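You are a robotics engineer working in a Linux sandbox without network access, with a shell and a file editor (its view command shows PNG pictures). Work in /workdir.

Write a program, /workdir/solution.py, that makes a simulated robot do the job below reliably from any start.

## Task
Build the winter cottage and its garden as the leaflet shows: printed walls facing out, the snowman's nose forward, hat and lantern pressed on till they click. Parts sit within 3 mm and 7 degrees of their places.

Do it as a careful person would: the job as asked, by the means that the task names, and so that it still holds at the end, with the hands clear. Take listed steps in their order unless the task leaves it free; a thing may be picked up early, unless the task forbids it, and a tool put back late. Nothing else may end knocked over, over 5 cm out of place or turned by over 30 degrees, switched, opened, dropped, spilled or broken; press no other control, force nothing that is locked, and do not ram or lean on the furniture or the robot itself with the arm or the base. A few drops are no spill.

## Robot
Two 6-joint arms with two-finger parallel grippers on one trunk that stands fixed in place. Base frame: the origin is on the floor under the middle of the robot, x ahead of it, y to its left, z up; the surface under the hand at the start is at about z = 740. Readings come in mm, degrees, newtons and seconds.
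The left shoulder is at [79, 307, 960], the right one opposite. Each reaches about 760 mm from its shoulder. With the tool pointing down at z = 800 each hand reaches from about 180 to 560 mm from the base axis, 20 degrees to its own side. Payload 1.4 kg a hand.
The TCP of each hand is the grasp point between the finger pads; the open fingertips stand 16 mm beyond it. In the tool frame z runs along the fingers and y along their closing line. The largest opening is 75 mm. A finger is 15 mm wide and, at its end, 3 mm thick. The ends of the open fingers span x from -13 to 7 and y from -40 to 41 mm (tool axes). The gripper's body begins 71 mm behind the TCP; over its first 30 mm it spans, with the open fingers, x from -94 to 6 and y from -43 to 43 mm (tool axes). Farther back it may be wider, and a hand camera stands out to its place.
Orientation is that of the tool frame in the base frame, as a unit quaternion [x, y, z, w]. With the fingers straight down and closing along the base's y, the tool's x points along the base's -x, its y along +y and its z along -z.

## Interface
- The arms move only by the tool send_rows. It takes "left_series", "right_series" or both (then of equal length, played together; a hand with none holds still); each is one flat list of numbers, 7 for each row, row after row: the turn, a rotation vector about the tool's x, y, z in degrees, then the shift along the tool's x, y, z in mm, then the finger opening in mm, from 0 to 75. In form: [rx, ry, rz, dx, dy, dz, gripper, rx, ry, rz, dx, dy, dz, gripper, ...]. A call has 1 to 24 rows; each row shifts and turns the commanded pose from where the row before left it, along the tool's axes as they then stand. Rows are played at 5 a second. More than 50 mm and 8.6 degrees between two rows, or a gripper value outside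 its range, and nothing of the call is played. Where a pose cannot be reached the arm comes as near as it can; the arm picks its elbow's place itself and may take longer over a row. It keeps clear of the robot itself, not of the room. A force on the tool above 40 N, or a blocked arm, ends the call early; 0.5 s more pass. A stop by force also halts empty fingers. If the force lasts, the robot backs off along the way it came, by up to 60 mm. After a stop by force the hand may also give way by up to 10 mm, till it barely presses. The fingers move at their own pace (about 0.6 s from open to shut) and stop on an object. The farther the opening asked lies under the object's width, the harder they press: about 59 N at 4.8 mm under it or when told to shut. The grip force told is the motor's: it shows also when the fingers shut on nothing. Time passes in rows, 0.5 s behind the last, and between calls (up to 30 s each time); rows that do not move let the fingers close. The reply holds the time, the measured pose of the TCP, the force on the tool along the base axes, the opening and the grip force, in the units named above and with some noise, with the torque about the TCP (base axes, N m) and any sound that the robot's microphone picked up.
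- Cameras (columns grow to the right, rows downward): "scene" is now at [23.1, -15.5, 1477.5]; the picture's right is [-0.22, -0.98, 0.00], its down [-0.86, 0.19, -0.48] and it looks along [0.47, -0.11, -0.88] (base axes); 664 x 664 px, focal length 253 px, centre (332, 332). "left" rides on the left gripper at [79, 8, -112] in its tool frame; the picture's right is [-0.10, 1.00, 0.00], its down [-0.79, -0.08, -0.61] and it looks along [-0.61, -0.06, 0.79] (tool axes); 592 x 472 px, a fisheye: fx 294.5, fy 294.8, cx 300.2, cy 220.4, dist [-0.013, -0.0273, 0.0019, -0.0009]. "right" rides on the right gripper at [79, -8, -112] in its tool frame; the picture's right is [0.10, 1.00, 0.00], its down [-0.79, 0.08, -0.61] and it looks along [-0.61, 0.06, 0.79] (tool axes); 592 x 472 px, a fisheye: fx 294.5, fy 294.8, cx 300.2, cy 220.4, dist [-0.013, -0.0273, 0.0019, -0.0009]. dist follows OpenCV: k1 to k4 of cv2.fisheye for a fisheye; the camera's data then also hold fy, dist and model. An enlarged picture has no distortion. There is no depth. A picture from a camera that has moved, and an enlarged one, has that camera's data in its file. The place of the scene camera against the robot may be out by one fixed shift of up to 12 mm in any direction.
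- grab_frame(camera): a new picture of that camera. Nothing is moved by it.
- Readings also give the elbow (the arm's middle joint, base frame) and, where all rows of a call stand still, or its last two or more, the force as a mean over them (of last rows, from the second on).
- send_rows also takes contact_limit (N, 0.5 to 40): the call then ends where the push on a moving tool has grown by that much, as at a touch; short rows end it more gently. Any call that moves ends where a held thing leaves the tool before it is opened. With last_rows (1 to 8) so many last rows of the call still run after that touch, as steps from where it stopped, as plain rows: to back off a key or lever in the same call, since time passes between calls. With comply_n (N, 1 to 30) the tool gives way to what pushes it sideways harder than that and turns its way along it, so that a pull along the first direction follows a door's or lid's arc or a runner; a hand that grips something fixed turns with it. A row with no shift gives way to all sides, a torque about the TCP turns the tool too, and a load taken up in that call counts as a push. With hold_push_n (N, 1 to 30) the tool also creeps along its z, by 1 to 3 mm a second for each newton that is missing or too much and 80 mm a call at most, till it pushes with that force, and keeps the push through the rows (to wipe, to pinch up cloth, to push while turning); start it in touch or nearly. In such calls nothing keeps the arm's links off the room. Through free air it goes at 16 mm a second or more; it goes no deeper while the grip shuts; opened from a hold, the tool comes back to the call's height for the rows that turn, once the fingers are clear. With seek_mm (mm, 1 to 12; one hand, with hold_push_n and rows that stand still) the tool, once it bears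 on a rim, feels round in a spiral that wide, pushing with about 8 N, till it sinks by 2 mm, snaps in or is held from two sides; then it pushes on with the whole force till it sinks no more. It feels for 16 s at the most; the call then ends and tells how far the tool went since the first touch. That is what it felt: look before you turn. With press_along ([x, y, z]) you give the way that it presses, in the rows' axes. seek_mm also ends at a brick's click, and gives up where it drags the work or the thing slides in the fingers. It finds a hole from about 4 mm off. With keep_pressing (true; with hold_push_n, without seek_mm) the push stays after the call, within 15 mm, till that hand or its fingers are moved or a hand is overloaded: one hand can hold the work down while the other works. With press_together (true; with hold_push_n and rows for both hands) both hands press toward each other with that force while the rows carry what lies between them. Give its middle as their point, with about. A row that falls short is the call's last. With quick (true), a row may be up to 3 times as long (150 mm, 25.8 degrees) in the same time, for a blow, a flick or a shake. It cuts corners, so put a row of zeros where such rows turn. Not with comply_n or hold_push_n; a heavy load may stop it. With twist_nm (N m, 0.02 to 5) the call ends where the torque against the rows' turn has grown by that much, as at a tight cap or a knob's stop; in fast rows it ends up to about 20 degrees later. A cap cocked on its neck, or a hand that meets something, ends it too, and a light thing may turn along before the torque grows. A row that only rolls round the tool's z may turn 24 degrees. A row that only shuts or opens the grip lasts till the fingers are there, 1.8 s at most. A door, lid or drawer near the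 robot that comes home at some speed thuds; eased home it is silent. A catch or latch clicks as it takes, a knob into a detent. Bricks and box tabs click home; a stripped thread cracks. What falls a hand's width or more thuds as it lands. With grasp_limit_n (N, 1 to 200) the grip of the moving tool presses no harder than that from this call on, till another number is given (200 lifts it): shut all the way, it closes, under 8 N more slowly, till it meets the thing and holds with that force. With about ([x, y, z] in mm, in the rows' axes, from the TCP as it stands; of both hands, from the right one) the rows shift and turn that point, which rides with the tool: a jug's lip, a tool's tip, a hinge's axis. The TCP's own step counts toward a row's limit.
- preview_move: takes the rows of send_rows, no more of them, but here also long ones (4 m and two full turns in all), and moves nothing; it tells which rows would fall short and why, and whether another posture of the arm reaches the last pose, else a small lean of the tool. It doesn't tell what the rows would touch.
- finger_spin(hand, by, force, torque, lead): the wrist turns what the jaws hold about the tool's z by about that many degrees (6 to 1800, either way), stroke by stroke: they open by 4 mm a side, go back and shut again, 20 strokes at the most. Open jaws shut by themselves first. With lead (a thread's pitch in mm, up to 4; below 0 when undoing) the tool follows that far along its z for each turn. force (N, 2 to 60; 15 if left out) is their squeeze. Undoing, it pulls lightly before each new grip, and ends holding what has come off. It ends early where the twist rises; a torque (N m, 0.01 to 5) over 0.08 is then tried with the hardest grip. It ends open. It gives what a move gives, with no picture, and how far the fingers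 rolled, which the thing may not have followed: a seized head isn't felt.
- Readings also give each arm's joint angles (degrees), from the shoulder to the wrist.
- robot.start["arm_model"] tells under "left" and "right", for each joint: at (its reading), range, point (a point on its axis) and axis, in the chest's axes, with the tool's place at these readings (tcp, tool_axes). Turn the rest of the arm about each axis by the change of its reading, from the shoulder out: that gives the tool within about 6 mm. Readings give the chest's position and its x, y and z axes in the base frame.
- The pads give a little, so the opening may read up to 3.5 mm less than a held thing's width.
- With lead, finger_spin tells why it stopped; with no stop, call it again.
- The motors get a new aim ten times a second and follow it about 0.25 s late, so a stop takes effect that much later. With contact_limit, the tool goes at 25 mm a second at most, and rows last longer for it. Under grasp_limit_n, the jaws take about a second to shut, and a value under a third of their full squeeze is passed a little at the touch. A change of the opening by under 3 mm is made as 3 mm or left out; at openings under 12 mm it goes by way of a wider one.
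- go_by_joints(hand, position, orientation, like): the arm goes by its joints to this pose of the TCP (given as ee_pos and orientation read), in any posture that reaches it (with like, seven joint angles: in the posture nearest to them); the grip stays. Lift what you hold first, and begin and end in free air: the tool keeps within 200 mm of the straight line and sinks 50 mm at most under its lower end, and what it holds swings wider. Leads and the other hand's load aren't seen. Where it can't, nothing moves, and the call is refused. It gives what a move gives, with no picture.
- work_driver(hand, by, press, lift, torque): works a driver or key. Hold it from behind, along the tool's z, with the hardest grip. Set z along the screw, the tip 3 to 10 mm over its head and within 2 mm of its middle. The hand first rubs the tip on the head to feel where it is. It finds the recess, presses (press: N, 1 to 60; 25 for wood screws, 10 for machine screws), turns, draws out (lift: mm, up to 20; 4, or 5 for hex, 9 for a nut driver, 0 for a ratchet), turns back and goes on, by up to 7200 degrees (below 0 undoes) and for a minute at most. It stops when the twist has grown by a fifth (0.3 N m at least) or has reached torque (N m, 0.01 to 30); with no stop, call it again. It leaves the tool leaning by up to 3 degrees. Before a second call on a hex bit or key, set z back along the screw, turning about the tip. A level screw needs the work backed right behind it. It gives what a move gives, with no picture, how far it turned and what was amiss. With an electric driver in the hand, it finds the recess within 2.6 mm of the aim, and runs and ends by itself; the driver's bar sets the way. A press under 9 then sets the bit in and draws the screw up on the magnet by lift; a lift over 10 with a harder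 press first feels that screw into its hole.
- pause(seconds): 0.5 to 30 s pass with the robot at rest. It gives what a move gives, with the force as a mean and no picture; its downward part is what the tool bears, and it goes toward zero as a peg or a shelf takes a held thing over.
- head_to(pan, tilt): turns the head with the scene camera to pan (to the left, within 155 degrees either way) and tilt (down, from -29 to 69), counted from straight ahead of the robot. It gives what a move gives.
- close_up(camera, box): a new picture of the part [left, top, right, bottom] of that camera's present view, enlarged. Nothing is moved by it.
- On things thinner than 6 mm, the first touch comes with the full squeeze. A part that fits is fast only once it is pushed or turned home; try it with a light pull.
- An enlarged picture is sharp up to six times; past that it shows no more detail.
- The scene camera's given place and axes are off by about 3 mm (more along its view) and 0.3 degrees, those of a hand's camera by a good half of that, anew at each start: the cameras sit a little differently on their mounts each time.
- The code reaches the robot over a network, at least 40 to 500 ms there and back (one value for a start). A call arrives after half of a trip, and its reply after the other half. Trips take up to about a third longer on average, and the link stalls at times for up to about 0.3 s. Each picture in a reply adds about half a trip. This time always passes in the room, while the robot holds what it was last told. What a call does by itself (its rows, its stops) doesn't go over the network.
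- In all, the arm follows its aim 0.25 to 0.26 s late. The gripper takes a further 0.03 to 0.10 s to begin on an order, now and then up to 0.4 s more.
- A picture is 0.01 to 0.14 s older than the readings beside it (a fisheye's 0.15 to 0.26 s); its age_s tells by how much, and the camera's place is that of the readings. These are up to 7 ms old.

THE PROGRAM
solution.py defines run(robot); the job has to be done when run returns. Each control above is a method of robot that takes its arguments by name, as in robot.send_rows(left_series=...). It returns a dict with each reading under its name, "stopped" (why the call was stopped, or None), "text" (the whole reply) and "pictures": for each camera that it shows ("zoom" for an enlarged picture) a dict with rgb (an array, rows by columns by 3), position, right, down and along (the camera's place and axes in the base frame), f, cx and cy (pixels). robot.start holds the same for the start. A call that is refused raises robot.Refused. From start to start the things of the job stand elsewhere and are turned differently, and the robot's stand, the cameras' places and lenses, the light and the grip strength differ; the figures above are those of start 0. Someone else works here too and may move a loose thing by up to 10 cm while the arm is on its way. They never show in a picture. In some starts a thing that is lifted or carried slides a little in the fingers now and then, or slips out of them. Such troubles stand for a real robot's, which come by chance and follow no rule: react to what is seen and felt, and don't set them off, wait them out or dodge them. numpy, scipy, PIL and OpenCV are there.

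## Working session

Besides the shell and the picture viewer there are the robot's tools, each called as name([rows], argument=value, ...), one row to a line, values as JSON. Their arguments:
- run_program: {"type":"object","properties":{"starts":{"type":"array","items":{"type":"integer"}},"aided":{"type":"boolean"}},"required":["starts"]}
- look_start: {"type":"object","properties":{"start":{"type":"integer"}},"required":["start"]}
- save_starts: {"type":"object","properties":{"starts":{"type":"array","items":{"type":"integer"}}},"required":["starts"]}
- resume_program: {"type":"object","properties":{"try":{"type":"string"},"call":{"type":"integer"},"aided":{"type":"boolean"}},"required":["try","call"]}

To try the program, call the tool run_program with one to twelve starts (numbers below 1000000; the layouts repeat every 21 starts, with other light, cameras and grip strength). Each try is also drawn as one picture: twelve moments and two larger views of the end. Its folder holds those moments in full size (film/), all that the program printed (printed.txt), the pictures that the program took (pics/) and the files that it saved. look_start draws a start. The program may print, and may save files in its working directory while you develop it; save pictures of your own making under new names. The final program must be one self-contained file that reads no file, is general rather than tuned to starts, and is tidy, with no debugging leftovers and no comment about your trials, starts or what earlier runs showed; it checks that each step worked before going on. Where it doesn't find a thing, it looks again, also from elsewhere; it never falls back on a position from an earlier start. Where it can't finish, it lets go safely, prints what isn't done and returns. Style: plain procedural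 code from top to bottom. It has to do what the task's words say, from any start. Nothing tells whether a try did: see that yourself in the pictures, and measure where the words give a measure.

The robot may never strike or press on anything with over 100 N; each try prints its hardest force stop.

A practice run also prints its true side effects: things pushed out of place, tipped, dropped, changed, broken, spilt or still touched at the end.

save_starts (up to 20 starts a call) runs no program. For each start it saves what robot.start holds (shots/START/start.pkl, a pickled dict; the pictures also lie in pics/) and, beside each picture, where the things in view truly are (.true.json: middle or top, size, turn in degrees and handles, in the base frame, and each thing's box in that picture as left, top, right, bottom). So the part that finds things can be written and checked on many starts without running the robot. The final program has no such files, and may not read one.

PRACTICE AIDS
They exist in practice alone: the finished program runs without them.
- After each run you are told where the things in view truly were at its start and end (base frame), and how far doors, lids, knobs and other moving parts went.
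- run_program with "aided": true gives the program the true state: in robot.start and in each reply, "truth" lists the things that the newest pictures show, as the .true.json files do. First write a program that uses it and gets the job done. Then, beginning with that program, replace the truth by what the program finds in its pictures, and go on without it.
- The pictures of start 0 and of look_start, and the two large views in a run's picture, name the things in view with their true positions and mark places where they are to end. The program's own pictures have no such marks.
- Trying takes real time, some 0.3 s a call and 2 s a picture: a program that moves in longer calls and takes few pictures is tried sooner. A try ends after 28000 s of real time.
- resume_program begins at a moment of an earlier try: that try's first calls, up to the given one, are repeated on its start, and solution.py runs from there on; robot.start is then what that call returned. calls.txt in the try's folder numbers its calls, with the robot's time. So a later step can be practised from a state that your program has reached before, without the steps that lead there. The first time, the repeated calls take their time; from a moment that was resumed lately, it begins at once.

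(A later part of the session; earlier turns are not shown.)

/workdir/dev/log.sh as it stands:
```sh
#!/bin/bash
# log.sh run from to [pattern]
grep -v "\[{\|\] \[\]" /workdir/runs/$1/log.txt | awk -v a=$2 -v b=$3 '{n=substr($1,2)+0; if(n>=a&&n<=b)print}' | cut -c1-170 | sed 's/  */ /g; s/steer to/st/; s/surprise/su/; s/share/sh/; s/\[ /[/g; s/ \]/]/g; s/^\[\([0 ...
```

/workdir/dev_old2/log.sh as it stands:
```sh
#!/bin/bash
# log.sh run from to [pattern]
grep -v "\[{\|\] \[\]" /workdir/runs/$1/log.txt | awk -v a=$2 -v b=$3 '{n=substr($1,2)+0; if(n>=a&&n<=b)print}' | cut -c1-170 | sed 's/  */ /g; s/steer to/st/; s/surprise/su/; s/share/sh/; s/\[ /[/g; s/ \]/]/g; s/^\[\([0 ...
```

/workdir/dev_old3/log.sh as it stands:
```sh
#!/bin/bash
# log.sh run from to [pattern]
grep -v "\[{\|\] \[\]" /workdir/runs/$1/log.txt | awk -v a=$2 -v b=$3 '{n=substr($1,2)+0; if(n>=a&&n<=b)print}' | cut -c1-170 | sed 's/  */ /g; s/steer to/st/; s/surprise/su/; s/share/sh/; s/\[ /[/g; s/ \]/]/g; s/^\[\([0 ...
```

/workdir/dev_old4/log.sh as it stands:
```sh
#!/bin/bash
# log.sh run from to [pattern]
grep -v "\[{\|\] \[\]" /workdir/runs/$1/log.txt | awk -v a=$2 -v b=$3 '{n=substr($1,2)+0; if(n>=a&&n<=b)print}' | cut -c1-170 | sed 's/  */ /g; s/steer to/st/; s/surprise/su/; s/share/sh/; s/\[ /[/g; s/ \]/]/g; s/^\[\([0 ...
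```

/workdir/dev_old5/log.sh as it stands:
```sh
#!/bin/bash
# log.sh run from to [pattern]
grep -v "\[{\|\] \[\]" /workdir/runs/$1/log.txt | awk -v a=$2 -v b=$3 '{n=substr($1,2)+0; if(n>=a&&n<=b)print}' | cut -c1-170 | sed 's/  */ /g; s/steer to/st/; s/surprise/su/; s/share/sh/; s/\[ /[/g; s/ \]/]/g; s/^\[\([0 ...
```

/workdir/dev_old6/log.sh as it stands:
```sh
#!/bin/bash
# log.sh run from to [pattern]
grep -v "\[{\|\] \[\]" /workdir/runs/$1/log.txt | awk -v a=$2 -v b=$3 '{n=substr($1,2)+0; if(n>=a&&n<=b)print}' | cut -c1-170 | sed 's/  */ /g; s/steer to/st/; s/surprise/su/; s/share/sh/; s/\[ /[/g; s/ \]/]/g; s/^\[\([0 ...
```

```bash
cd /workdir; dev/log.sh 030_start33 376 396 | grep -v "inch\|fit base" | cut -c1-150; echo ----; dev/log.sh 030_start45 290 318 | grep -v "inch\|fit base"| cut -c1-150; echo ----; dev/log.sh 030_start48 366 384 | grep -v "inch\|fit base"| cut -c1-150; echo ---; dev/log.sh 030_start48 837 980 | grep -v "inch\|fit base"| cut -c1-150
```

```text
377 dip to [0. 0. 10. 0. 0.] off [-0.8 -0.1 9.1]
378 st [-0.8 -0.1 4.] off [-0.5 -0.9 8.9] [-2.3, 0.5, 5.0] 23.6
378 touch -0.7 trim [0.2 -0. -0.6]
379 st [-0.9 -0.9 16.] off [-0.4 -0.7 15.9] [7.1, 0.7, -3.3] 23.6
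382 fit held teal tree sh 0.79 n 124 col 0.00 su 0.8 d [-0.1 0.4 0.2] [0. -0.2 0.]
382 vs teal tree true-mine [-1.5 -0.1 0.5] tilt 5/5 yaw 121/13 foot,top [-0.5 2.1]
383 dip to [0. -2. 10.9 0. -5.] off [-0.3 -2.9 9.8]
383 touch -1.1 trim [0.4 -0.1 -1.2]
384 st [0. 0. 4.] off [-0.2 -0.9 0.4] [-2.3, -0.4, 1.3] 23.6
385 st [-0.1 -0.4 -2.] off [0.9 0.6 -0.2] [-7.0, -1.1, 4.9] 23.6
385 IN teal tree attempt 1 high -0.2
390 fit teal tree sh 0.78 n 125 col 0.85 su 2.8 d [-0.5 0.1 3.] [-0.3 -1.6 0.]
390 vs teal tree true-mine [0.5 -0.3 -3.5] tilt 0/2 yaw 121/-87 foot,top [-2.8 -3.]
390 check teal tree shift 3.0 angle 1.6 True
393 fit teal tree sh 0.68 n 159 col 0.82 su 1.5 d [0.4 0.1 2.2] [-0.1 0.4 0.]
393 vs teal tree true-mine [-0.4 -0.2 -2.7] tilt 0/0 yaw 121/-87 foot,top [-2.1 -2.2]
393 check teal tree shift 2.2 angle 0.4 True
393 BAD teal tree 2
393 plan teal tree right goal 1.4 [9. 42. 92. 22. 88. -4.]
396 fit teal tree sh 0.71 n 131 col 0.89 su 1.6 d [-0.9 -0.3 0.] [0.1 -1.5 -0.]
396 vs teal tree true-mine [0.5 0.1 -2.7] tilt 0/1 yaw 121/-87 foot,top [-2. -2.2]
----
290 dip to [0. 2. 10.9 0. 5.] off [0.3 2.2 10.1]
290 touch -0.8 trim [0.3 -0. -1.1]
291 st [0. 0. 4.] off [6.4 0.4 8.2] [1.3, -0.7, 4.8] 22.7
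292 st [6.4 0.4 16.] off [7.5 -0.1 16.9] [0.1, 0.9, -2.9] 22.7
295 fit held teal tree sh 0.58 n 152 col 0.00 su 1.5 d [-0.3 -0. -1.] [-0.2 1.3 -0.1]
295 vs teal tree true-mine [1.5 1. -0.7] tilt 17/5 yaw 152/43 foot,top [-3.6 2.9]
298 dip to [0. -2. 10.9 0. -5.] off [-0.1 -1.7 9.9]
298 touch -1.0 trim [0.4 -0.1 -1.5]
299 st [0. 0. 4.] off [3.4 -0.7 3.] [-0.2, 0.6, 2.6] 22.7
300 st [1.7 -0.4 -2.] off [3.3 -0.9 1.4] [-1.5, -0.2, 8.4] 22.7
300 IN teal tree attempt 2 high 1.4
305 fit teal tree sh 0.66 n 135 col 0.84 su 3.8 d [0.5 0.3 5.5] [-0.3 0.2 0.]
305 vs teal tree true-mine [4.8 3. -5.] tilt 12/0 yaw 153/-97 foot,top [-7.5 -1.5]
305 check teal tree shift 5.6 angle 0.4 True
308 fit teal tree sh 0.51 n 156 col 0.83 su 4.3 d [2.6 -1.4 3.2] [1.9 3.1 -0.]
308 vs teal tree true-mine [2.7 4.8 -2.7] tilt 12/4 yaw 153/-97 foot,top [-4.7 0.9]
308 check teal tree shift 4.4 angle 3.6 True
308 BAD teal tree 2
308 plan teal tree right goal 0.6 [18. 44. 87. 43. 92. 25.]
311 fit teal tree sh 0.46 n 123 col 0.79 su 4.6 d [0. 3.8 0.1] [-3.2 -0. 0.2]
311 vs teal tree true-mine [2.7 0.9 -2.8] tilt 12/3 yaw 153/-97 foot,top [-4.9 0.8]
311 fit teal tree sh 0.82 n 129 col 0.85 su 1.0 d [2.7 4.9 1.4] [-6.8 4.6 -0.]
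311 vs teal tree true-mine [-0. -0.2 -4.1] tilt 12/9 yaw 153/-97 foot,top [-5.8 -0.2]
314 gripped teal tree 20.9 18.4
315 MISSED teal tree
316 plan teal tree right goal 3.0 [17. 44. 86. 48. 70. -63.]
----
371 dip to [0. 0. 10. 0. 0.] off [0.3 -0.5 6.1]
372 st [0.3 -0.5 4.] off [-0.2 0. -0.1] [-8.8, -0.3, 2.5] 22.8
373 st [-0.1 0. -2.] off [0.4 0.4 -0.3] [6.1, 0.2, 3.0] 22.8
373 IN teal tree attempt 0 high -0.3
378 fit teal tree sh 0.62 n 136 col 0.89 su 2.3 d [1.4 0.4 1.9] [-0.3 0.8 0.]
378 vs teal tree true-mine [-0.3 -0.8 -2.4] tilt 0/1 yaw -163/10 foot,top [-1.7 -1.9]
378 check teal tree shift 2.4 angle 0.8 True
381 fit teal tree sh 0.65 n 154 col 0.84 su 1.8 d [0.4 0.4 2.2] [-0.1 0.1 0.]
381 vs teal tree true-mine [0.7 -0.8 -2.7] tilt 0/0 yaw -163/10 foot,top [-2.2 -2.2]
381 check teal tree shift 2.3 angle 0.2 True
381 BAD teal tree 2
381 plan teal tree left goal 3.4 [11. 62. 54. 45. 87. -8.]
384 fit teal tree sh 0.72 n 128 col 0.85 su 1.7 d [-0.8 0.5 0.] [-0.4 -1.5 0.]
384 vs teal tree true-mine [1.5 -1.3 -2.8] tilt 0/1 yaw -163/10 foot,top [-2.1 -2.3]
---
837 CHECKPOINT review cpu 130 MB 236
840 fit roof sh 0.80 n 323 col 0.82 su 0.6 d [-0.3 -0.3 -0.6] [-0. 0. -0.1]
840 vs roof true-mine [0.4 -0.2 0.] tilt 0/0 yaw -170/10 foot,top [0.6 0.5]
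840 check roof shift 0.8 angle 0.1 True
840 RESULT roof True
843 fit green tree sh 0.63 n 187 col 0.80 su 2.0 d [1. 0.2 2.] [0.3 0.7 -0.]
843 vs green tree true-mine [-0.7 -0. -2.5] tilt 0/1 yaw -175/10 foot,top [-1.9 -2.]
843 check green tree shift 2.2 angle 0.8 True
844 ASTRAY left wanted [16.8 6.7 152.5 -15.1 75.5 -58.6] off [0.2 -0.9 0.6 0.9 -0.3 0.2] 5.7
846 ASTRAY left wanted [17.1 6.7 152.5 -15.1 75.4 -58.7] off [-0.4 1.1 0.6 -0.9 -0.3 -0.4] 7.9
849 fit green tree sh 0.63 n 186 col 0.84 su 1.6 d [0.5 0.2 2.2] [-0.1 0.3 -0.]
849 vs green tree true-mine [-0.2 -0.1 -2.7] tilt 0/0 yaw -175/10 foot,top [-2.2 -2.2]
849 check green tree shift 2.3 angle 0.3 True
849 BAD green tree 2
849 plan green tree left goal 0.8 [29. 36. 100. 44. 90. -70.]
850 ASTRAY left wanted [29.6 27.1 95.5 58.1 89.4 -74.4] off [-0.4 0.6 0.9 -1.3 -0.3 -0.2] 8.0
852 ASTRAY left wanted [29.7 27.1 95.5 58. 89.3 -74.3] off [-0.6 0.6 1. -1.2 -0.2 -0.3] 8.8
855 fit green tree sh 0.70 n 138 col 0.73 su 0.6 d [0. 0.5 -0.1] [-0.5 -0. 0.]
855 vs green tree true-mine [-0.3 -0.6 -2.7] tilt 0/1 yaw -175/10 foot,top [-2.1 -2.2]
856 ASTRAY left wanted [29.5 34.1 103.6 42.5 89. -74.7] off [-0.5 0.9 0.7 -0.9 -0.1 -0.4] 9.5
858 ASTRAY left wanted [29.5 34.1 103.6 42.5 89. -74.6] off [-0.3 0.9 0.2 -0.7 -0. -0.2] 6.8
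860 ASTRAY left wanted [29.2 33.9 103.8 42.3 88.6 -74.8] off [-0.2 0.7 0.5 -0.7 -0. -0.1] 6.6
862 ASTRAY left wanted [29.3 33.9 103.8 42.3 88.6 -74.8] off [-0.2 0.6 0.5 -0.8 -0.1 -0.1] 6.1
864 ASTRAY left wanted [29.2 33.7 104.3 41.6 88.7 -74.] off [-0.3 0.8 0.4 -0.8 0.1 -0.1] 7.5
866 ASTRAY left wanted [29.3 33.7 104.3 41.6 88.7 -74.] off [-0.3 0.8 0.6 -1. -0.1 -0.2] 7.9
867 MISSED green tree
868 ASTRAY left wanted [29. 27.3 98.7 53.9 88.6 -74.2] off [-0.3 0.8 0.6 -1. 0. -0.2] 7.9
870 ASTRAY left wanted [29.1 27.4 98.7 53.9 88.6 -74.2] off [-0.4 0.9 0.2 -0.9 0. -0.2] 6.8
871 plan green tree left goal 1.9 [22. 26. 117. 18. 94. 13.]
872 ASTRAY left wanted [23.2 15.6 111.6 33.4 93.4 8.7] off [-0.5 0.5 1. -1.2 -0.1 -0.4] 7.4
874 ASTRAY left wanted [23.3 15.6 111.6 33.4 93.4 8.7] off [-0.4 0.5 0.8 -0.8 -0.1 -0.3] 7.3
877 fit green tree sh 0.71 n 158 col 0.80 su 1.4 d [-0.7 -0.6 0.2] [0.3 -1.1 -0.]
877 vs green tree true-mine [0.4 0. -2.8] tilt 0/1 yaw -175/10 foot,top [-2.2 -2.3]
878 ASTRAY left wanted [23.9 23.9 120.6 15.4 94.2 9.] off [-0.4 0.7 1.1 -1.1 0. -0.1] 10.1
880 ASTRAY left wanted [23.9 23.8 120.6 15.4 94.2 9.] off [-0.5 0.6 0.9 -1.1 -0.1 -0.1] 7.7
882 ASTRAY left wanted [23.5 23.4 121.5 14.3 93.6 8.9] off [-0.2 0.6 0.7 -1.2 -0.3 -0.1] 5.8
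884 ASTRAY left wanted [23.4 23.4 121.5 14.3 93.6 8.9] off [-0.3 0.5 0.7 -1.3 -0.1 -0.2] 5.6
890 gripped green tree 24.0 19.8
894 fit held green tree sh 0.54 n 146 col 0.00 su 3.5 d [0.8 -1. -0.7] [2. -0.9 0.1]
894 vs green tree true-mine [0.7 -0.1 -1.6] tilt 3/2 yaw -173/10 foot,top [-1.9 -0.1]
894 fit held green tree sh 0.66 n 151 col 0.00 su 2.5 d [2.2 -0.9 -2.2] [3.6 3. -0.2]
894 vs green tree true-mine [-1.7 0.3 -0.2] tilt 3/5 yaw -173/10 foot,top [-0.2 1.4]
898 dip to [0. 0. 10. 0. 0.] off [0.2 0.3 7.2]
899 st [0.2 0.3 4.] off [0.5 0.9 2.1] [0.1, -1.1, 1.9] 24.0
900 st [0.2 0.5 -2.] off [0.5 -0.1 0.5] [0.3, 1.4, 9.5] 24.0
900 IN green tree attempt 0 high 0.5
905 fit green tree sh 0.70 n 158 col 0.83 su 2.0 d [-0.8 0.7 2.1] [-0.5 -1.1 0.]
905 vs green tree true-mine [1. 0.4 -2.6] tilt 0/1 yaw -173/10 foot,top [-1.9 -2.1]
905 check green tree shift 2.3 angle 1.2 True
908 fit green tree sh 0.66 n 186 col 0.75 su 1.5 d [0.7 0.4 1.8] [-0.4 0.7 0.]
908 vs green tree true-mine [-0.4 0.8 -2.3] tilt 0/1 yaw -173/10 foot,top [-1.7 -1.8]
908 check green tree shift 2.0 angle 0.8 True
908 RESULT green tree True
912 fit teal tree sh 0.60 n 154 col 0.84 su 2.1 d [-0.4 -0.6 2.2] [-0. -0. -0.]
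912 vs teal tree true-mine [0.5 0.1 -2.7] tilt 0/0 yaw -173/10 foot,top [-2.2 -2.2]
912 check teal tree shift 2.3 angle 0.0 True
915 fit teal tree sh 0.57 n 155 col 0.83 su 1.7 d [-0.4 -0.6 2.1] [0.5 -0.2 0.]
915 vs teal tree true-mine [0.6 0.1 -2.6] tilt 0/1 yaw -173/10 foot,top [-2. -2.1]
915 check teal tree shift 2.2 angle 0.5 True
915 BAD teal tree 2
915 plan teal tree left goal 3.8 [11. 61. 55. 44. 88. -7.]
919 fit teal tree sh 0.73 n 128 col 0.87 su 2.0 d [-0.6 0.7 0.1] [-0.9 -1.6 0.]
919 vs teal tree true-mine [1.2 -0.6 -2.7] tilt 0/2 yaw -173/10 foot,top [-1.9 -2.2]
922 gripped teal tree 21.9 18.6
923 ASTRAY left wanted [11.6 54.1 64.2 39.3 86.6 -11.9] off [0. 0.5 0.5 -0.5 -0. 0.1] 6.4
928 fit held teal tree sh 0.72 n 124 col 0.00 su 2.4 d [1.1 -1.2 -0.7] [0.2 -1.3 0.]
928 vs teal tree true-mine [0.4 -0.3 -0.9] tilt 2/1 yaw 176/-0 foot,top [-1.2 -0.4]
936 dip to [0. 0. 10. 0. 0.] off [1.2 -0.6 9.1]
937 st [1.2 -0.6 4.] off [0.7 0.3 4.] [-12.1, 2.3, -0.4] 21.6
938 st [0.4 0.2 -2.] off [1. -0.4 0.] [-3.2, 0.4, 6.0] 21.6
938 IN teal tree attempt 0 high 0.0
943 fit teal tree sh 0.51 n 128 col 0.85 su 1.6 d [-0.1 -0.1 1.5] [-0.5 -0.5 -0.]
943 vs teal tree true-mine [0.2 -1.4 -2.] tilt 0/1 yaw 176/10 foot,top [-1.4 -1.5]
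943 check teal tree shift 1.5 angle 0.7 True
943 RESULT teal tree True
947 fit gold tree sh 0.64 n 112 col 0.53 su 0.6 d [0.2 0.1 0.5] [0.2 0. -0.]
947 vs gold tree true-mine [-0.1 0.2 -1.] tilt 0/0 yaw 93/10 foot,top [-0.5 -0.5]
947 check gold tree shift 0.5 angle 0.2 True
947 RESULT gold tree True
950 fit snowman body sh 0.60 n 109 col 0.65 su 1.1 d [-0.4 -0.4 -1.1] [0.3 -0.1 0.]
950 vs snowman body true-mine [0.5 -0.3 1.4] tilt 0/0 yaw 101/10 foot,top [1.2 0.6]
950 check snowman body shift 1.2 angle 0.3 True
950 RESULT snowman body True
953 fit lamp post sh 0.58 n 108 col 0.62 su 0.3 d [-0.2 0. -0.2] [0. -0.3 0.]
953 vs lamp post true-mine [0.1 -0. 0.2] tilt 0/0 yaw -77/10 foot,top [0.2 0.2]
953 check lamp post shift 0.3 angle 0.3 True
953 RESULT lamp post True
956 fit lantern sh 0.92 n 96 col 0.65 su 0.9 d [0.2 -0.4 -0.5] [0. -0.1 -0.]
956 check lantern shift 0.7 angle 0.1 True
956 RESULT lantern True
962 nose 0.87 median 0.03 turn 357
962 fit snowman head sh 0.95 n 77 col 0.20 su 1.9 d [0.8 -0.3 0.1] [0.4 0.6 -3.1]
962 vs snowman head true-mine [-0.3 -1.7 1.] tilt 0/1 yaw 4/4 foot,top [0.5 0.4]
962 check snowman head shift 0.7 angle 6.2 True
965 nose 0.91 median 0.04 turn 3
965 fit snowman head sh 0.77 n 63 col 0.22 su 2.0 d [0.2 -0.7 1.] [0.2 0.1 -8.]
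965 vs snowman head true-mine [-0. -1.3 0.1] tilt 0/0 yaw 4/5 foot,top [-0.4 -0.5]
965 check snowman head shift 1.2 angle 5.1 True
965 BAD snowman head 2
965 ADJUST snowman head right 13.0
968 nose 0.62 median 0.06 turn 354
968 fit snowman head sh 0.93 n 80 col 0.76 su 3.9 d [0.1 -0.6 -1.5] [1.2 0.2 5.3]
968 vs snowman head true-mine [0.2 -0.7 1.6] tilt 0/1 yaw 4/4 foot,top [1.1 0.8]
972 gripped snowman head 19.8 25.3
973 st [0. 0. 1.5] off [-0.6 -0.8 -0.] [-7.3, -3.5, 1.2] 19.8
980 nose 0.66 median 0.05 turn 3
980 fit snowman head sh 0.92 n 68 col 0.45 su 0.7 d [0.3 -0. 0.3] [0.3 0.1 -0.6]
980 vs snowman head true-mine [-0.1 -1. 0.7] tilt 0/0 yaw 12/12 foot,top [0.2 0.1]
980 check snowman head shift 0.5 angle 2.4 True
980 RESULT snowman head True
```

```bash
cd /workdir; dev/log.sh 030_start38 0 50 "head\|nose" | cut -c1-150; echo ----; dev/log.sh 030_start39 281 410 | grep -v "inch\|fit base" | cut -c1-150; for d in runs/030_start*; do echo $d $(grep -c ASTRAY $d/log.txt); done | tr '\n' ' '
```

```text
----
281 CHECKPOINT green tree cpu 42 MB 228
281 plan green tree left goal 2.6 [66. 58. 65. 27. 88. -4.]
287 fit green tree sh 0.61 n 179 col 0.83 su 0.4 d [0. -0.1 -0.] [0. -0.1 -0.]
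287 vs green tree true-mine [-1.3 2.1 -0.5] tilt 0/0 yaw -148/-0 foot,top [0.1 0.]
287 fit green tree sh 0.61 n 179 col 0.83 su 0.4 d [0. -0.1 -0.] [0. -0.1 -0.]
287 vs green tree true-mine [-1.3 2.1 -0.5] tilt 0/0 yaw -148/-0 foot,top [0.1 0.]
290 MISSED green tree
291 plan green tree right goal 2.7 [15. 2. 154. 0. 80. -22.]
297 fit green tree sh 0.61 n 175 col 0.75 su 2.4 d [-5.1 -4.4 -0.2] [-0.1 -0.1 -0.]
297 vs green tree true-mine [-1.6 0.4 -0.3] tilt 0/0 yaw -148/-0 foot,top [0.3 0.2]
297 fit green tree sh 0.55 n 175 col 0.78 su 0.7 d [0.4 1.4 0.1] [-0.1 0.1 0.]
297 vs green tree true-mine [-1.7 0.5 -0.6] tilt 0/0 yaw -148/-0 foot,top [-0.1 -0.1]
302 gripped green tree 24.8 19.7
307 fit held green tree sh 0.79 n 165 col 0.00 su 2.9 d [0.4 0.2 -0.1] [1.9 0.7 -0.]
307 vs green tree true-mine [-0.2 -1.3 -0.7] tilt 2/2 yaw -163/-14 foot,top [-1. -0.2]
311 dip to [0. 0. 10. 0. 0.] off [-1. -0.5 9.7]
312 st [-1. -0.5 4.] off [5.6 0.5 7.6] [4.2, 3.3, 3.1] 24.7
312 touch -2.0 trim [0.5 -0.1 -1.8]
313 st [4.3 0.5 16.] off [3.5 0.9 15.8] [-6.5, -5.0, -0.5] 24.7
316 fit held green tree sh 0.64 n 164 col 0.00 su 3.2 d [0.6 0.2 -0.1] [1.3 2. -0.2]
316 vs green tree true-mine [1.8 0.3 -1.4] tilt 12/5 yaw -165/-13 foot,top [-4.3 3.3]
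316 fit held green tree sh 0.75 n 170 col 0.00 su 1.7 d [1.5 0.7 -0.9] [-0.6 5.8 -0.8]
316 vs green tree true-mine [0. -0.6 -0.8] tilt 12/7 yaw -165/-14 foot,top [-3.6 4.1]
319 dip to [0. -2. 10.9 0. -5.] off [-0.4 -0.9 11.]
319 touch 0.1 trim [0.5 -0.1 -1.8]
320 st [0. 0. 4.] off [9.4 0.1 6.9] [1.9, 1.1, 4.3] 24.6
321 st [9.4 0.1 16.] off [10.2 1.8 17.1] [-6.7, -4.8, 0.6] 24.6
324 fit held green tree sh 0.52 n 150 col 0.00 su 2.8 d [1.1 0. -0.8] [1.5 0.5 0.1]
324 vs green tree true-mine [4.3 1.4 -0.8] tilt 22/5 yaw -164/-14 foot,top [-2.8 1.8]
324 fit held green tree sh 0.68 n 138 col 0.00 su 2.0 d [3.1 1.3 -3.] [1.5 1.9 0.1]
324 vs green tree true-mine [2. 0.1 1.2] tilt 22/5 yaw -164/-14 foot,top [-0.8 3.8]
324 SLID True
326 dip to [0. 2. 10.9 0. 5.] off [-1.2 1.3 11.6]
326 touch 0.7 trim [-0.2 0. 0.6]
327 st [0. 0. 4.] off [-0.5 -2.5 6.9] [2.7, 0.7, 4.3] 24.6
328 st [-0.3 -1.3 -2.] off [6.5 -1.7 4.2] [-2.3, -2.8, 6.4] 24.4
329 st [0. 0. -0.8 0. 0.] off [6.7 -1. 1.6] [9.5, 6.0, 1.7] 24.4
330 st [3.3 -0.5 -2.] off [4.9 -0.7 -0.2] [-1.3, -1.7, 2.4] 24.4
330 IN green tree attempt 2 high -0.2
335 fit green tree sh 0.41 n 162 col 0.40 su 1.9 d [0.6 -0.2 2.1] [-0.3 0.2 0.]
335 vs green tree true-mine [25.3 10.1 -30.6] tilt 100/0 yaw 78/-94 foot,top [-10. -51.1]
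335 fit green tree sh 0.37 n 130 col 0.36 su 2.0 d [-11.9 -8.2 1.3] [10.4 -15. -0.]
335 vs green tree true-mine [37.9 18.1 -29.8] tilt 100/18 yaw 78/-92 foot,top [-9.1 -48.]
341 fit green tree sh 0.23 n 173 col 0.19 su 0.8 d [-0.2 0.1 -1.1] [-0.1 -0.1 -0.]
341 vs green tree true-mine [26.1 9.8 -27.4] tilt 100/0 yaw 78/-94 foot,top [-6.9 -47.9]
341 fit green tree sh 0.30 n 174 col 0.12 su 0.7 d [-1.6 -0.7 -1.2] [1.2 -2.7 -0.]
341 vs green tree true-mine [27.6 10.6 -27.3] tilt 100/3 yaw 78/-94 foot,top [-6.4 -47.7]
344 fit green tree sh 0.32 n 170 col 0.29 su 0.4 d [-0.1 0.2 -0.5] [-0.1 -0.2 0.]
344 vs green tree true-mine [26. 9.7 -28.] tilt 100/0 yaw 78/-94 foot,top [-7.5 -48.5]
344 fit green tree sh 0.40 n 170 col 0.33 su 0.4 d [-0.7 1.5 -0.2] [-2.2 -1.2 0.]
344 vs green tree true-mine [26.7 8.4 -28.3] tilt 100/3 yaw 78/-94 foot,top [-7.5 -48.8]
348 fit green tree sh 0.20 n 147 col 0.29 su 1.7 d [1. 1.2 -0.6] [-0.9 0.8 -0.]
348 vs green tree true-mine [24.9 8.7 -27.9] tilt 100/1 yaw 78/-94 foot,top [-7.3 -48.4]
348 fit green tree sh 0.43 n 88 col 0.21 su 2.5 d [-14.4 9.3 0.5] [-13. -15.2 -0.]
348 vs green tree true-mine [40.3 0.6 -29.] tilt 100/20 yaw 78/-95 foot,top [-8.6 -46.8]
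348 BAD green tree 0
357 search green tree None 0.77 [501.82 21.81 779.73] None
361 fit green tree sh 0.52 n 214 col 0.62 su 1.1 d [-3.6 0.1 -1.2] [1.4 -2.2 2.8]
361 vs green tree true-mine [0.8 -2.7 -1.1] tilt 100/99 yaw 78/-161 foot,top [-17.3 5.5]
361 fit green tree sh 0.53 n 223 col 0.66 su 0.5 d [-0.7 1.6 -0.6] [0.3 -1. -0.3]
361 vs green tree true-mine [1.7 -2.6 -1.7] tilt 100/100 yaw 78/-160 foot,top [-17.5 4.3]
363 fit rack sh 0.88 n 899 su 0.9 d [0.3 -0.4 -0.8] [-0. 0.1 0.3]
364 fit green tree sh 0.53 n 273 col 0.77 su 1.2 d [1. -0.2 1.] [-0. -0. 0.5]
364 vs green tree true-mine [0.7 -2.4 -2.7] tilt 100/100 yaw 78/-159 foot,top [-18.5 3.3]
364 fit green tree sh 0.53 n 273 col 0.77 su 1.2 d [1. -0.2 1.] [-0. -0. 0.5]
364 vs green tree true-mine [0.7 -2.4 -2.7] tilt 100/100 yaw 78/-159 foot,top [-18.5 3.3]
364 plan green tree left None 30.6 [19. 59. 68. 32. 69. 49.]
367 fit rack sh 0.84 n 434 su 0.2 d [-0.3 0.1 -0.3] [0. 0. -0.]
368 fit green tree sh 0.55 n 244 col 0.80 su 1.5 d [0.1 0.2 -0.9] [-0.4 1.3 -0.5]
368 vs green tree true-mine [0.6 -1.8 -1.8] tilt 100/101 yaw 78/-160 foot,top [-16.9 3.5]
368 fit green tree sh 0.54 n 244 col 0.79 su 1.5 d [0.1 -0.6 -0.9] [-0.3 1.3 -0.5]
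368 vs green tree true-mine [0.6 -1.8 -1.8] tilt 100/101 yaw 78/-161 foot,top [-16.9 3.5]
371 gripped green tree 25.7 20.3
372 ASTRAY left wanted [20.5 56. 68.2 32.8 67.9 48.7] off [-0.1 0.5 0.3 -0.4 0. -0.] 6.3
378 fit rack sh 0.86 n 1021 su 0.4 d [0. -0.3 -0.1] [0. 0. 0.2]
378 fit held green tree sh 0.56 n 238 col 0.00 su 1.6 d [0.6 0.8 -1.] [-0.6 -0. -0.]
378 vs green tree true-mine [1.3 1.1 -1.8] tilt 97/99 yaw -167/10 foot,top [-17. 3.8]
380 st [0 0 -2] off [2.5 2.3 -0.2] [-4.7, 2.2, 10.1] 25.7
383 plan green tree left goal 7.5 [47. 50. 107. 53. 116. -36.]
385 fit rack sh 0.89 n 1108 su 1.1 d [-1.3 -1.1 -0.3] [-0. 0.1 -0.4]
386 fit green tree sh 0.52 n 245 col 0.74 su 0.4 d [0.4 0.2 -0.1] [0.1 -0. -1.6]
386 vs green tree true-mine [2.5 4.8 -1.6] tilt 100/99 yaw -149/9 foot,top [-18. 4.9]
386 fit green tree sh 0.53 n 237 col 0.69 su 1.7 d [4.3 -2.3 -0.2] [0. -0. -0.7]
386 vs green tree true-mine [3. 2.1 -1.5] tilt 100/99 yaw -149/10 foot,top [-17.9 5.]
389 gripped green tree 25.0 20.2
394 fit held green tree sh 0.67 n 199 col 0.00 su 2.5 d [0.5 -0.2 -1.9] [-0.3 1.6 0.]
394 vs green tree true-mine [2. -0.7 -0.3] tilt 2/2 yaw 171/16 foot,top [-0.5 0.2]
399 dip to [0. 0. 10. 0. 0.] off [-3.2 -0.8 3.9]
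400 st [-3.2 -0.8 4.] off [-3.6 -2. 1.4] [0.8, -0.1, 3.1] 25.0
401 st [-1.8 -1. -2.] off [-0.8 0.6 -2.3] [-5.3, 1.7, 7.0] 25.0
401 IN green tree attempt 0 high -2.3
406 fit green tree sh 0.67 n 178 col 0.80 su 2.1 d [0.6 -0.6 2.2] [-0.1 0.8 0.]
406 vs green tree true-mine [0.4 -0.5 -2.7] tilt 0/1 yaw 171/-94 foot,top [-2.1 -2.2]
406 check green tree shift 2.3 angle 0.8 True
409 fit green tree sh 0.69 n 182 col 0.88 su 1.5 d [0.5 -0.7 1.9] [0.6 0.5 0.]
409 vs green tree true-mine [0.4 -0.4 -2.4] tilt 0/1 yaw 171/-94 foot,top [-1.8 -1.9]
409 check green tree shift 2.1 angle 0.8 True
409 RESULT green tree True
410 CHECKPOINT teal tree cpu 59 MB 228
410 plan teal tree right goal 0.5 [-2. 8. 146. 16. 93. 18.]
runs/030_start26 15 runs/030_start33 5 runs/030_start38 9 runs/030_start39 17 runs/030_start42 10 runs/030_start44 9 runs/030_start45 7 runs/030_start46 11 runs/030_start48 32 runs/030_start56 15 runs/030_start61 2 runs/030_start97 14 
```

```bash
cd /workdir/dev; sed -n 1,149p shapes.py | grep -v "^$" | sed -n 1,200p | awk '/def tree_shape/,/def kit_shapes/' ; grep -n "^FOOT\|^RESTS\|^PEG\|^BALLS\|^ROUND" -A3 shapes.py find.py survey.py | cut -c1-200 | head -50; awk '/def turned_shape/,/def fence_shape/' shapes.py | head -60; cat find.py
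```

```text
def tree_shape(colour, radius, height):
    levels = np.linspace(17, height, 6)
    tiers = [[(low * radius, z0), (high * radius, z1)] for low, high, z0, z1
             in zip((1.05, 0.89, 0.72, 0.55, 0.38), (0.8, 0.67, 0.54, 0.41, 0.04), levels, levels[1:])]
    return turned_shape([(FOOT, ""), (tube(4, 13, 17), "")] + [(tier, colour) for tier in tiers],
                        FOOT[1:] + [(1.05 * radius, 17)], step=2.5)
def head_shape():
    nose = apply(pose(turn("x", 90), (0, 0, 8.3)), np.vstack([ring(2.2, 10.5, 8), ring(0.5, 17, 8)]))
    marks = [line_marks((2.1 * s, -11, 8.3), (0.5 * s, -17, 8.3), 0.5) for s in (-1, 1)]
    for s in (-1, 1):
        eye = pose(turn("z", 22.5 * s) @ turn("x", 71), (0, 0, 8.5))
        rim = circle_marks(1.15, 10.9, bright=-1)
        marks.append(np.hstack([apply(eye, rim[:, :3]), rim[:, 3:] @ np.kron(np.eye(2), eye[:3, :3].T)]))
    form = turned_shape([], [(6.65, 17.1), (2.35, 17.1), (6.65, -0.1), (2.35, -0.1)], [(nose, "orange")], marks, 1.0,
                        [(10.75, 8.5, 0, 17)])
    paint(form, "", -3.5, 3.5, -3.5, 3.5, -1, 18)
    for x in (-4.2, 4.2):
        paint(form, "black", x - 0.7, x + 0.7, -12, -5, 11.4, 12.8)
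    paint(form, "black", -1.6, 1.6, -1.6, 1.6, -1, 18)
    return form
def gate_post_shape():
    marks = [loop_marks(rectangle(0, 0, 12, 12, z), 1.5) for z in (0, 44)]
    marks += [line_marks((x, y, 0), (x, y, 44)) for x in (-6, 6) for y in (-6, 6)]
    return turned_shape([], [], [(box(-6, 6, -6, 6, 0, 44), "red")], marks, globes=[(4.5, 48, 44, 52.5)])
def kit_shapes():
shapes.py:15:PEG_DEPTH, RECESS_DEPTH = 10.0, 4.0
shapes.py-16-
shapes.py-17-
shapes.py-18-def paint(form, material, x0, x1, y0, y1, z0, z1):
--
shapes.py:109:FOOT = [(8.3, 0), (9, 0.8), (9, 13)]
shapes.py-110-
shapes.py-111-
shapes.py-112-def tree_shape(colour, radius, height):
--
survey.py:7:RESTS = {  # the telling colour, the size of its blob, and the ways a part may rest: its turn about x and about y
survey.py-8-    "tea light": ("white", 36, [(0, 0), (0, 90), (0, 135)]),
survey.py-9-    "roof": ("purple", 90, [(0, 0), (90, 0), (0, 135)]),
survey.py-10-    "green tree": ("green", 34, [(0, 0), (0, 99)]), "teal tree": ("teal", 30, [(0, 0), (0, 99)]),
--
survey.py:22:BALLS = ("snowman head", "snowman body")
survey.py:23:ROUND = ("tea light", "green tree", "teal tree", "gold tree", "snowman body", "lamp post", "lantern", "hat")
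survey.py-24-
survey.py-25-
survey.py-26-def add_thing(cell, name, kind, T, on=None):


# ---------------------------------------------------------------- finding things by their colours

COLOURS = {  # log of red and of blue over green, and of brightness, against the table's wood; then their spreads
    "black": (-0.12, 0.23, -1.15, 0.09, 0.13, 0.6), "blue": (-0.4, 0.39, -0.45, 0.12, 0.11, 0.45),
    "gold": (0.04, -0.35, -0.29, 0.06, 0.11, 0.35), "green": (-0.38, -0.03, -0.72, 0.11, 0.11, 0.45),
    "hole": (-0.06, 0.12, -0.8, 0.12, 0.16, 0.5), "orange": (0.35, -0.45, -0.2, 0.2, 0.2, 0.45),
    "purple": (0.35, 0.71, -0.53, 0.12, 0.15, 0.45),
    "red": (0.75, 0.2, -0.8, 0.22, 0.2, 0.6), "snow": (-0.18, 0.29, 0.62, 0.06, 0.07, 0.18),
    "teal": (-0.64, 0.24, -0.47, 0.14, 0.1, 0.45), "white": (-0.12, 0.2, 0.15, 0.08, 0.09, 0.55),
    "wood": (0, 0, -0.1, 0.06, 0.07, 0.4), "yellow": (0.07, -0.62, -0.2, 0.09, 0.2, 0.55)}
AREA = (150, 780, -580, 440)


def grid(x0, x1, y0, y1, step, z=0.0):
    x, y = np.meshgrid(np.arange(x0, x1 + 0.01, step), np.arange(y0, y1 + 0.01, step), indexing="ij")
    return np.stack([x, y, np.full(x.shape, float(z))], -1)


def wood_colour(view):
    uv = project(view, grid(220, 700, -480, 260, 5, TABLE))
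    rgb = sample(view["rgb"], uv)[in_picture(view, uv)]
    wood = (rgb[:, 0] > 1.25 * rgb[:, 2]) & (rgb[:, 1] > 1.1 * rgb[:, 2]) & (rgb[:, 0] > rgb[:, 1]) & (rgb[:, 1] > 40)
    return np.median(rgb[wood], 0) if wood.sum() > 10 else np.array([148.0, 120, 88])


def likeness(view, points, materials):
    """How much the picture looks like the material at each point (0 to 1); points has two leading axes."""
    if "wood" not in view:
        view["wood"] = wood_colour(view)
    uv = project(view, points)
    tone = np.log((sample(view["rgb"], uv) + 10) / (view["wood"] + 10))
    hue = np.stack([tone[..., 0] - tone[..., 1], tone[..., 2] - tone[..., 1], tone.mean(-1)], -1)
    colour = np.array([COLOURS[m] for m in materials])
    return in_picture(view, uv) / (1 + (((hue - colour[:, :3]) / colour[:, 3:]) ** 2).sum(-1) ** 2 / 16)


def colour_match(view, form, T, screens=(), shifts=np.zeros((1, 3))):
    """For each shift of the pose: how far the shape shows its colours, and how far they end at its outline."""
    rng = np.random.default_rng(0)
    eye = view["T"][:3, 3]
    local = apply(inv(T), eye)
    way = local - form["skin"][:, :3]
    way /= np.linalg.norm(way, axis=1, keepdims=True)
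    facing = (way * form["skin"][:, 3:]).sum(1)
    picked = np.nonzero((form["materials"] != "") & (facing > rng.uniform(0.1, 0.9, len(facing))))[0]
    picked = np.hstack([rng.permutation(picked[form["materials"][picked] == material])[:200]
                        for material in np.unique(form["materials"])])
    picked = picked[~hidden(form["solids"], local, form["skin"][picked, :3], -0.4)]
    inner, way, materials = form["skin"][picked, :3], way[picked], form["materials"][picked]
    aside = np.cross(way, rng.standard_normal(way.shape))
    rim = 2.5 + 0.06 * form["radius"]
    outer = inner + 2 * rim * aside / np.linalg.norm(aside, axis=1, keepdims=True)
    beside = ~hidden(form["solids"], local, outer - 300 * way, 0.5 * rim)
    inner, outer = apply(T, inner), apply(T, outer)
    seen = ~covered(screens, eye, inner) & in_picture(view, project(view, inner))
    if seen.sum() < max(6, 0.3 * len(seen)):
        return np.zeros(len(shifts))
    beside = rng.permutation(np.nonzero(beside & seen & ~covered(screens, eye, outer))[0])[:70]
    score, total = 0, 0
    for material in np.unique(materials[seen]):
        own = np.nonzero(seen & (materials == material))[0]
        weight = len(own) ** 0.3
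        score = score + weight * likeness(view, inner[own[:60]] + shifts[:, None], [material]).mean(1)
        total += weight
    spill = likeness(view, outer[beside] + shifts[:, None], materials[beside]).mean(1) if len(beside) else 0.3
    return score / total * (1 - spill) * (0.6 + 0.4 * seen.mean())


def colour_spots(view, material, size, height, screens, count):
    """The places where a blob of this material and size shows best. height(points) is its level, or 0 to skip."""
    step = max(2.0, size / 5)
    points = grid(*AREA, step)
    points[..., 2] = height(points)
    image = np.where(points[..., 2] > 0, likeness(view, points, [material]), 0).astype(np.float32)
    image = cv2.GaussianBlur(image, (0, 0), 0.3 * size / step) - 0.6 * cv2.GaussianBlur(image, (0, 0), size / step)
    peak = (image >= cv2.dilate(image, np.ones((2 * int(0.5 * size / step) + 1,) * 2))) & (image > 0.04)
    spots = points[peak][np.argsort(-image[peak])[:300]]
    return spots[~covered(screens, view["T"][:3, 3], spots)][:count]


def match_near(view, form, poses, reach, screens):
    """The best of these poses, each shifted by up to reach mm: (score, pose)."""
    shifts = grid(-reach, reach, -reach, reach, reach / 3).reshape(-1, 3)
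    found = []
    for T in poses:
        scores = colour_match(view, form, T, screens, shifts)
        found.append((scores.max(), pose(None, shifts[scores.argmax()]) @ T))
    return max(found, key=lambda entry: entry[0])


def onto_spot(view, form, material, T, spot):
    """The pose T, shifted level till its patches of this material lie in the line of sight to the spot."""
    rows = form["skin"][form["materials"] == material]
    ray = spot - view["T"][:3, 3]
    weights = np.maximum(-rows[:, 3:] @ T[:3, :3].T @ ray, 1e-3)
    middle = apply(T, np.average(rows[:, :3], 0, weights))
    return pose(None, spot + ray * (middle[2] - spot[2]) / ray[2] - middle) @ T


def fit_shape(views, form, T, cov, screens=(), search=True):
    return fit(views, lambda view, now: visible_marks(form, now, view["T"][:3, 3], screens), T,
               apply(T, form["centre"]), cov, search)


def heading(T):
    return np.degrees(np.arctan2(T[1, 0], T[0, 0]))


def find_board(view, form, material, size, anchor, z, yaws):
    """Finds a board, with what stands in it, by a blob of a material that lies at the anchor."""
    found = [(0.0, None)]
    for spot in colour_spots(view, material, size, lambda _: z + anchor[2], (), 5):
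        poses = [pose(turn("z", yaw), spot) @ pose(None, -np.array(anchor, float)) for yaw in yaws]
        score, T = match_near(view, form, poses, 0.5 * size, ())
        found.append(match_near(view, form, [T @ pose(turn("z", a)) for a in (-6, -3, 0, 3, 6)], 0.15 * size, ()))
    return max(found, key=lambda entry: entry[0])
```

```bash
cd /workdir; grep -n "green tree" dev_old[1-5]/plan.py | cut -c1-200; for r in 029 030; do echo == $r; grep -h "IN .* tree" runs/${r}_start*/log.txt | awk '{print $7}' | sort | uniq -c | tr '\n' ' '; echo; done; for d in runs/030_start*; do awk -v d=${d##*start} '/CHECKPOINT .* tree/{printf "\n%s %s: ",d,$4; on=1} /CHECKPOINT snowman body/{on=0} on&&/plan .* tree/{gsub(/[][]/," "); printf "J3=%s J5=%s ",$(NF-3),$(NF-1)} on&&/gripped/{printf "w%s ",$6} on&&/fit held/{h=1} on&&/vs .* tree/&&h{match($0,/tilt [0-9]+\/[0-9]+/); printf "%s ",substr($0,RSTART+5,RLENGTH-5); h=0} on&&/dip to/{match($0,/off \[.*\]/); printf "dip%s ",substr($0,RSTART+4,RLENGTH-4)} on&&/steer to/{match($0,/off \[[^]]*\]/); printf "%s ",substr($0,RSTART+4,RLENGTH-4)} on&&/IN /{printf "IN "; on=0}' $d/log.txt; done | sed 's/  */ /g; s/\[ /[/g; s/ \]/]/g' | cut -c1-230
```

```text
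dev_old1/plan.py:9:    "green tree": ([33], 13, 29, 15), "teal tree": ([29], 13, 26, 15), "gold tree": ([26], 13, 23, 15),
dev_old1/plan.py:121:              for name in ("green tree", "teal tree", "gold tree", "snowman body", "lamp post")]
dev_old2/plan.py:9:    "green tree": ([33], 13, 29, 15), "teal tree": ([29], 13, 26, 15), "gold tree": ([26], 13, 23, 15),
dev_old2/plan.py:173:              for name in ("green tree", "teal tree", "gold tree", "snowman body", "lamp post")]
dev_old3/plan.py:9:    "green tree": ([33], 13, 29, 15), "teal tree": ([29], 13, 26, 15), "gold tree": ([26], 13, 23, 15),
dev_old4/plan.py:9:    "green tree": ([33], 13, 29, 15), "teal tree": ([29], 13, 26, 15), "gold tree": ([26], 13, 23, 15),
dev_old5/plan.py:9:    "green tree": ([33], 13, 29, 15), "teal tree": ([29], 13, 26, 15), "gold tree": ([26], 13, 23, 15),
== 029
     30 0       7 1       1 2 
== 030
     33 0       7 1       2 2 

26 green: J3=86. J5=91. w26.6 1/1 dip[-0.4 -0.3 6.8] [-0.2 -0.8 2.1] [-0.2 -0.6 -1.] IN 
26 teal: J3=71. J5=89. w23.2 1/1 dip[0.8 0.1 8.3] [0.9 0.3 2.1] [0.7 0.3 -1.1] IN 
26 gold: J3=76. J5=92. w20.9 0/1 dip[-0.5 0.2 9.2] [-0.9 -0.1 6.3] [-1.3 -0.3 -0.2] IN 
33 green: J3=74. J5=88. w25.9 1/0 dip[-0.2 0.1 8.6] [-0.3 0. 3.6] [-0.5 -0.4 -0.8] IN 
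33 teal: J3=130. J5=91. w23.6 1/0 dip[-0.8 -0.1 9.1] [-0.5 -0.9 8.9] [-0.4 -0.7 15.9] 5/5 dip[-0.3 -2.9 9.8] [-0.2 -0.9 0.4] [0.9 0.6 -0.2] IN 
33 gold: J3=122. J5=89. w20.8 1/1 dip[0.2 0.7 7.4] [1. 0.5 1.5] [0.7 -0.1 -0.7] IN 
38 green: J3=71. J5=87. w25.9 1/2 dip[-0.3 0.6 9.8] [0.8 1.7 9.3] [1.7 1.8 18.1] 4/5 dip[-0.6 -1.6 9.] [-0.4 -0.7 0.2] [-0.3 0.4 0.1] IN 
38 teal: J3=67. J5=90. w23.7 2/2 dip[-1. -0.6 7.1] [-1.1 -1. 2.2] [-0.9 -0.5 -1.5] IN 
38 gold: J3=104. J5=77. w19.5 0/1 dip[0.8 1.1 6.2] [0.5 0.6 3.4] [0.4 0.1 -0.7] IN 
39 green: J3=65. J5=88. J3=154. J5=80. w24.8 2/2 dip[-1. -0.5 9.7] [5.6 0.5 7.6] [3.5 0.9 15.8] 12/5 12/7 dip[-0.4 -0.9 11.] [9.4 0.1 6.9] [10.2 1.8 17.1] 22/5 22/5 dip[-1.2 1.3 11.6] [-0.5 -2.5 6.9] [6.5 -1.7 4.2] [6.7 -1. 1.6] [
39 teal: J3=146. J5=93. w22.8 1/0 dip[-0.9 0.2 8.6] [-0.6 -0.2 1.8] [-0.6 -0.1 -0.9] IN 
39 gold: J3=53. J5=90. w20.2 0/0 dip[0.5 -0.5 12.4] [0.6 0.2 7.3] [0.1 0.1 2.8] [-0.3 0.4 0.2] IN 
42 green: J3=155. J5=96. w26.2 0/1 dip[0.9 -0.6 7.5] [0.9 -0.2 0.4] [0.8 -0.6 -0.7] IN 
42 teal: J3=132. J5=91. w23.1 0/1 dip[-0.1 1.5 8.8] [0.4 1.6 9.5] [0. 1.2 15.4] 5/5 dip[0.2 -2.5 9.3] [0.9 0.5 0.3] [1.1 0.4 0.1] IN 
42 gold: J3=102. J5=92. w20.1 0/1 dip[-0.1 0.8 9.3] [-0.5 -0.1 4.3] [2.2 -0.1 -0.9] IN 
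44 green: J3=152. J5=71. w25.9 0/0 dip[0.1 -0.2 9.9] [1.1 -0.8 5.1] [1. -0.2 -0.8] IN 
44 teal: J3=131. J5=90. w23.3 1/1 dip[-0.3 -0.8 6.5] [-0.8 0.4 -0.6] [-0.7 0.7 -1.1] IN 
44 gold: J3=69. J5=91. w20.0 0/1 dip[-0.4 -0.4 9.] [-1.6 -0.9 1.4] [-1.3 -0.9 -0.6] IN 
45 green: J3=67. J5=87. w25.3 0/1 dip[0.7 -0.7 7.6] [1.9 -0.8 2.] [0.4 -0.4 0.3] IN 
45 teal: J3=63. J5=92. w22.8 0/1 dip[-0.2 0.2 9.6] [3.1 0. 8.9] [3.7 -0.9 15.4] 9/6 9/7 dip[0.3 2.2 10.1] [6.4 0.4 8.2] [7.5 -0.1 16.9] 17/5 dip[-0.1 -1.7 9.9] [3.4 -0.7 3.] [3.3 -0.9 1.4] IN 
45 gold: J3=95. J5=90. w20.3 1/1 dip[-0.5 0.6 6.7] [0.5 -0. 3.2] [0.3 0.1 -0.3] IN 
46 green: J3=155. J5=101. w25.8 1/2 dip[-0. -0.2 8.3] [-1.2 -0.1 2.2] [-1.4 -0.2 0.1] IN 
46 teal: J3=80. J5=90. w22.6 0/1 dip[-0.6 -0.1 9.7] [-0. 0.5 9.3] [-1.7 -0.6 18.3] 5/4 dip[1. -2. 9.7] [0.4 -0.6 0.8] [-0.1 0. 0.5] IN 
46 gold: J3=69. J5=90. w20.1 0/2 dip[-1. 0.6 7.1] [-1.1 -0.1 3.7] [-1.2 -0.4 -0.3] IN 
48 green: J3=40. J5=94. w26.1 1/1 dip[0.5 0.5 9.3] [0.3 1.2 0.4] [1.5 1. -0.8] IN 
48 teal: J3=61. J5=92. w22.8 1/1 dip[0.3 -0.5 6.1] [-0.2 0. -0.1] [0.4 0.4 -0.3] IN 
48 gold: J3=128. J5=87. w21.6 1/1 1/1 dip[-2.6 -0.6 8.9] [-2.4 -0.1 7.5] [-3.6 -0.6 15.5] 5/5 dip[-1. -1.1 10.4] [0.7 -0.4 0.8] [-0.1 1. -0.4] IN 
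56 green: J3=59. J5=91. w26.4 1/1 dip[-0.1 -1.8 6.1] [-0.9 0.1 2.1] [-0.2 -0.6 -0.3] IN 
56 teal: J3=133. J5=90. w23.2 1/2 dip[0.6 0.1 7.9] [0.4 0.4 0.2] [1.3 -2.2 -0.8] IN 
56 gold: J3=62. J5=89. w21.2 0/1 dip[-1.1 -0.8 7.2] [-1.3 0. 5.1] [-1.6 -0.5 -1.4] IN 
61 green: J3=72. J5=85. w25.2 1/1 dip[-0.7 0.5 7.9] [-0.3 0.6 2.8] [-0.7 1.3 -0.7] IN 
61 teal: J3=58. J5=91. w23.7 1/1 dip[0.5 -0.1 9.] [1.3 0.7 2.2] [0.9 -0.2 -1.8] IN 
61 gold: J3=105. J5=85. w20.7 0/0 dip[-1. -1.3 6.6] [-1.1 -1.2 3.3] [-1.6 -0.7 -0.2] IN 
97 green: J3=75. J5=91. w26.4 0/0 dip[0.9 -1.9 9.7] [1.3 -1.5 9.7] [0.4 -2.3 15.4] 4/4 dip[0.9 -2.4 9.6] [2. -0.9 0.2] [2. -1.8 -0.2] IN 
97 teal: J3=63. J5=88. w23.2 1/1 dip[-1. 1. 5.1] [-1.6 0.2 1.] [-1.6 -0.6 -1.4] IN 
97 gold: J3=65. J5=91. w22.3 1/1 dip[0.1 -1.1 7.7] [-0.2 -0.5 3.6] [-0.4 -1.8 -0.8] IN 
```

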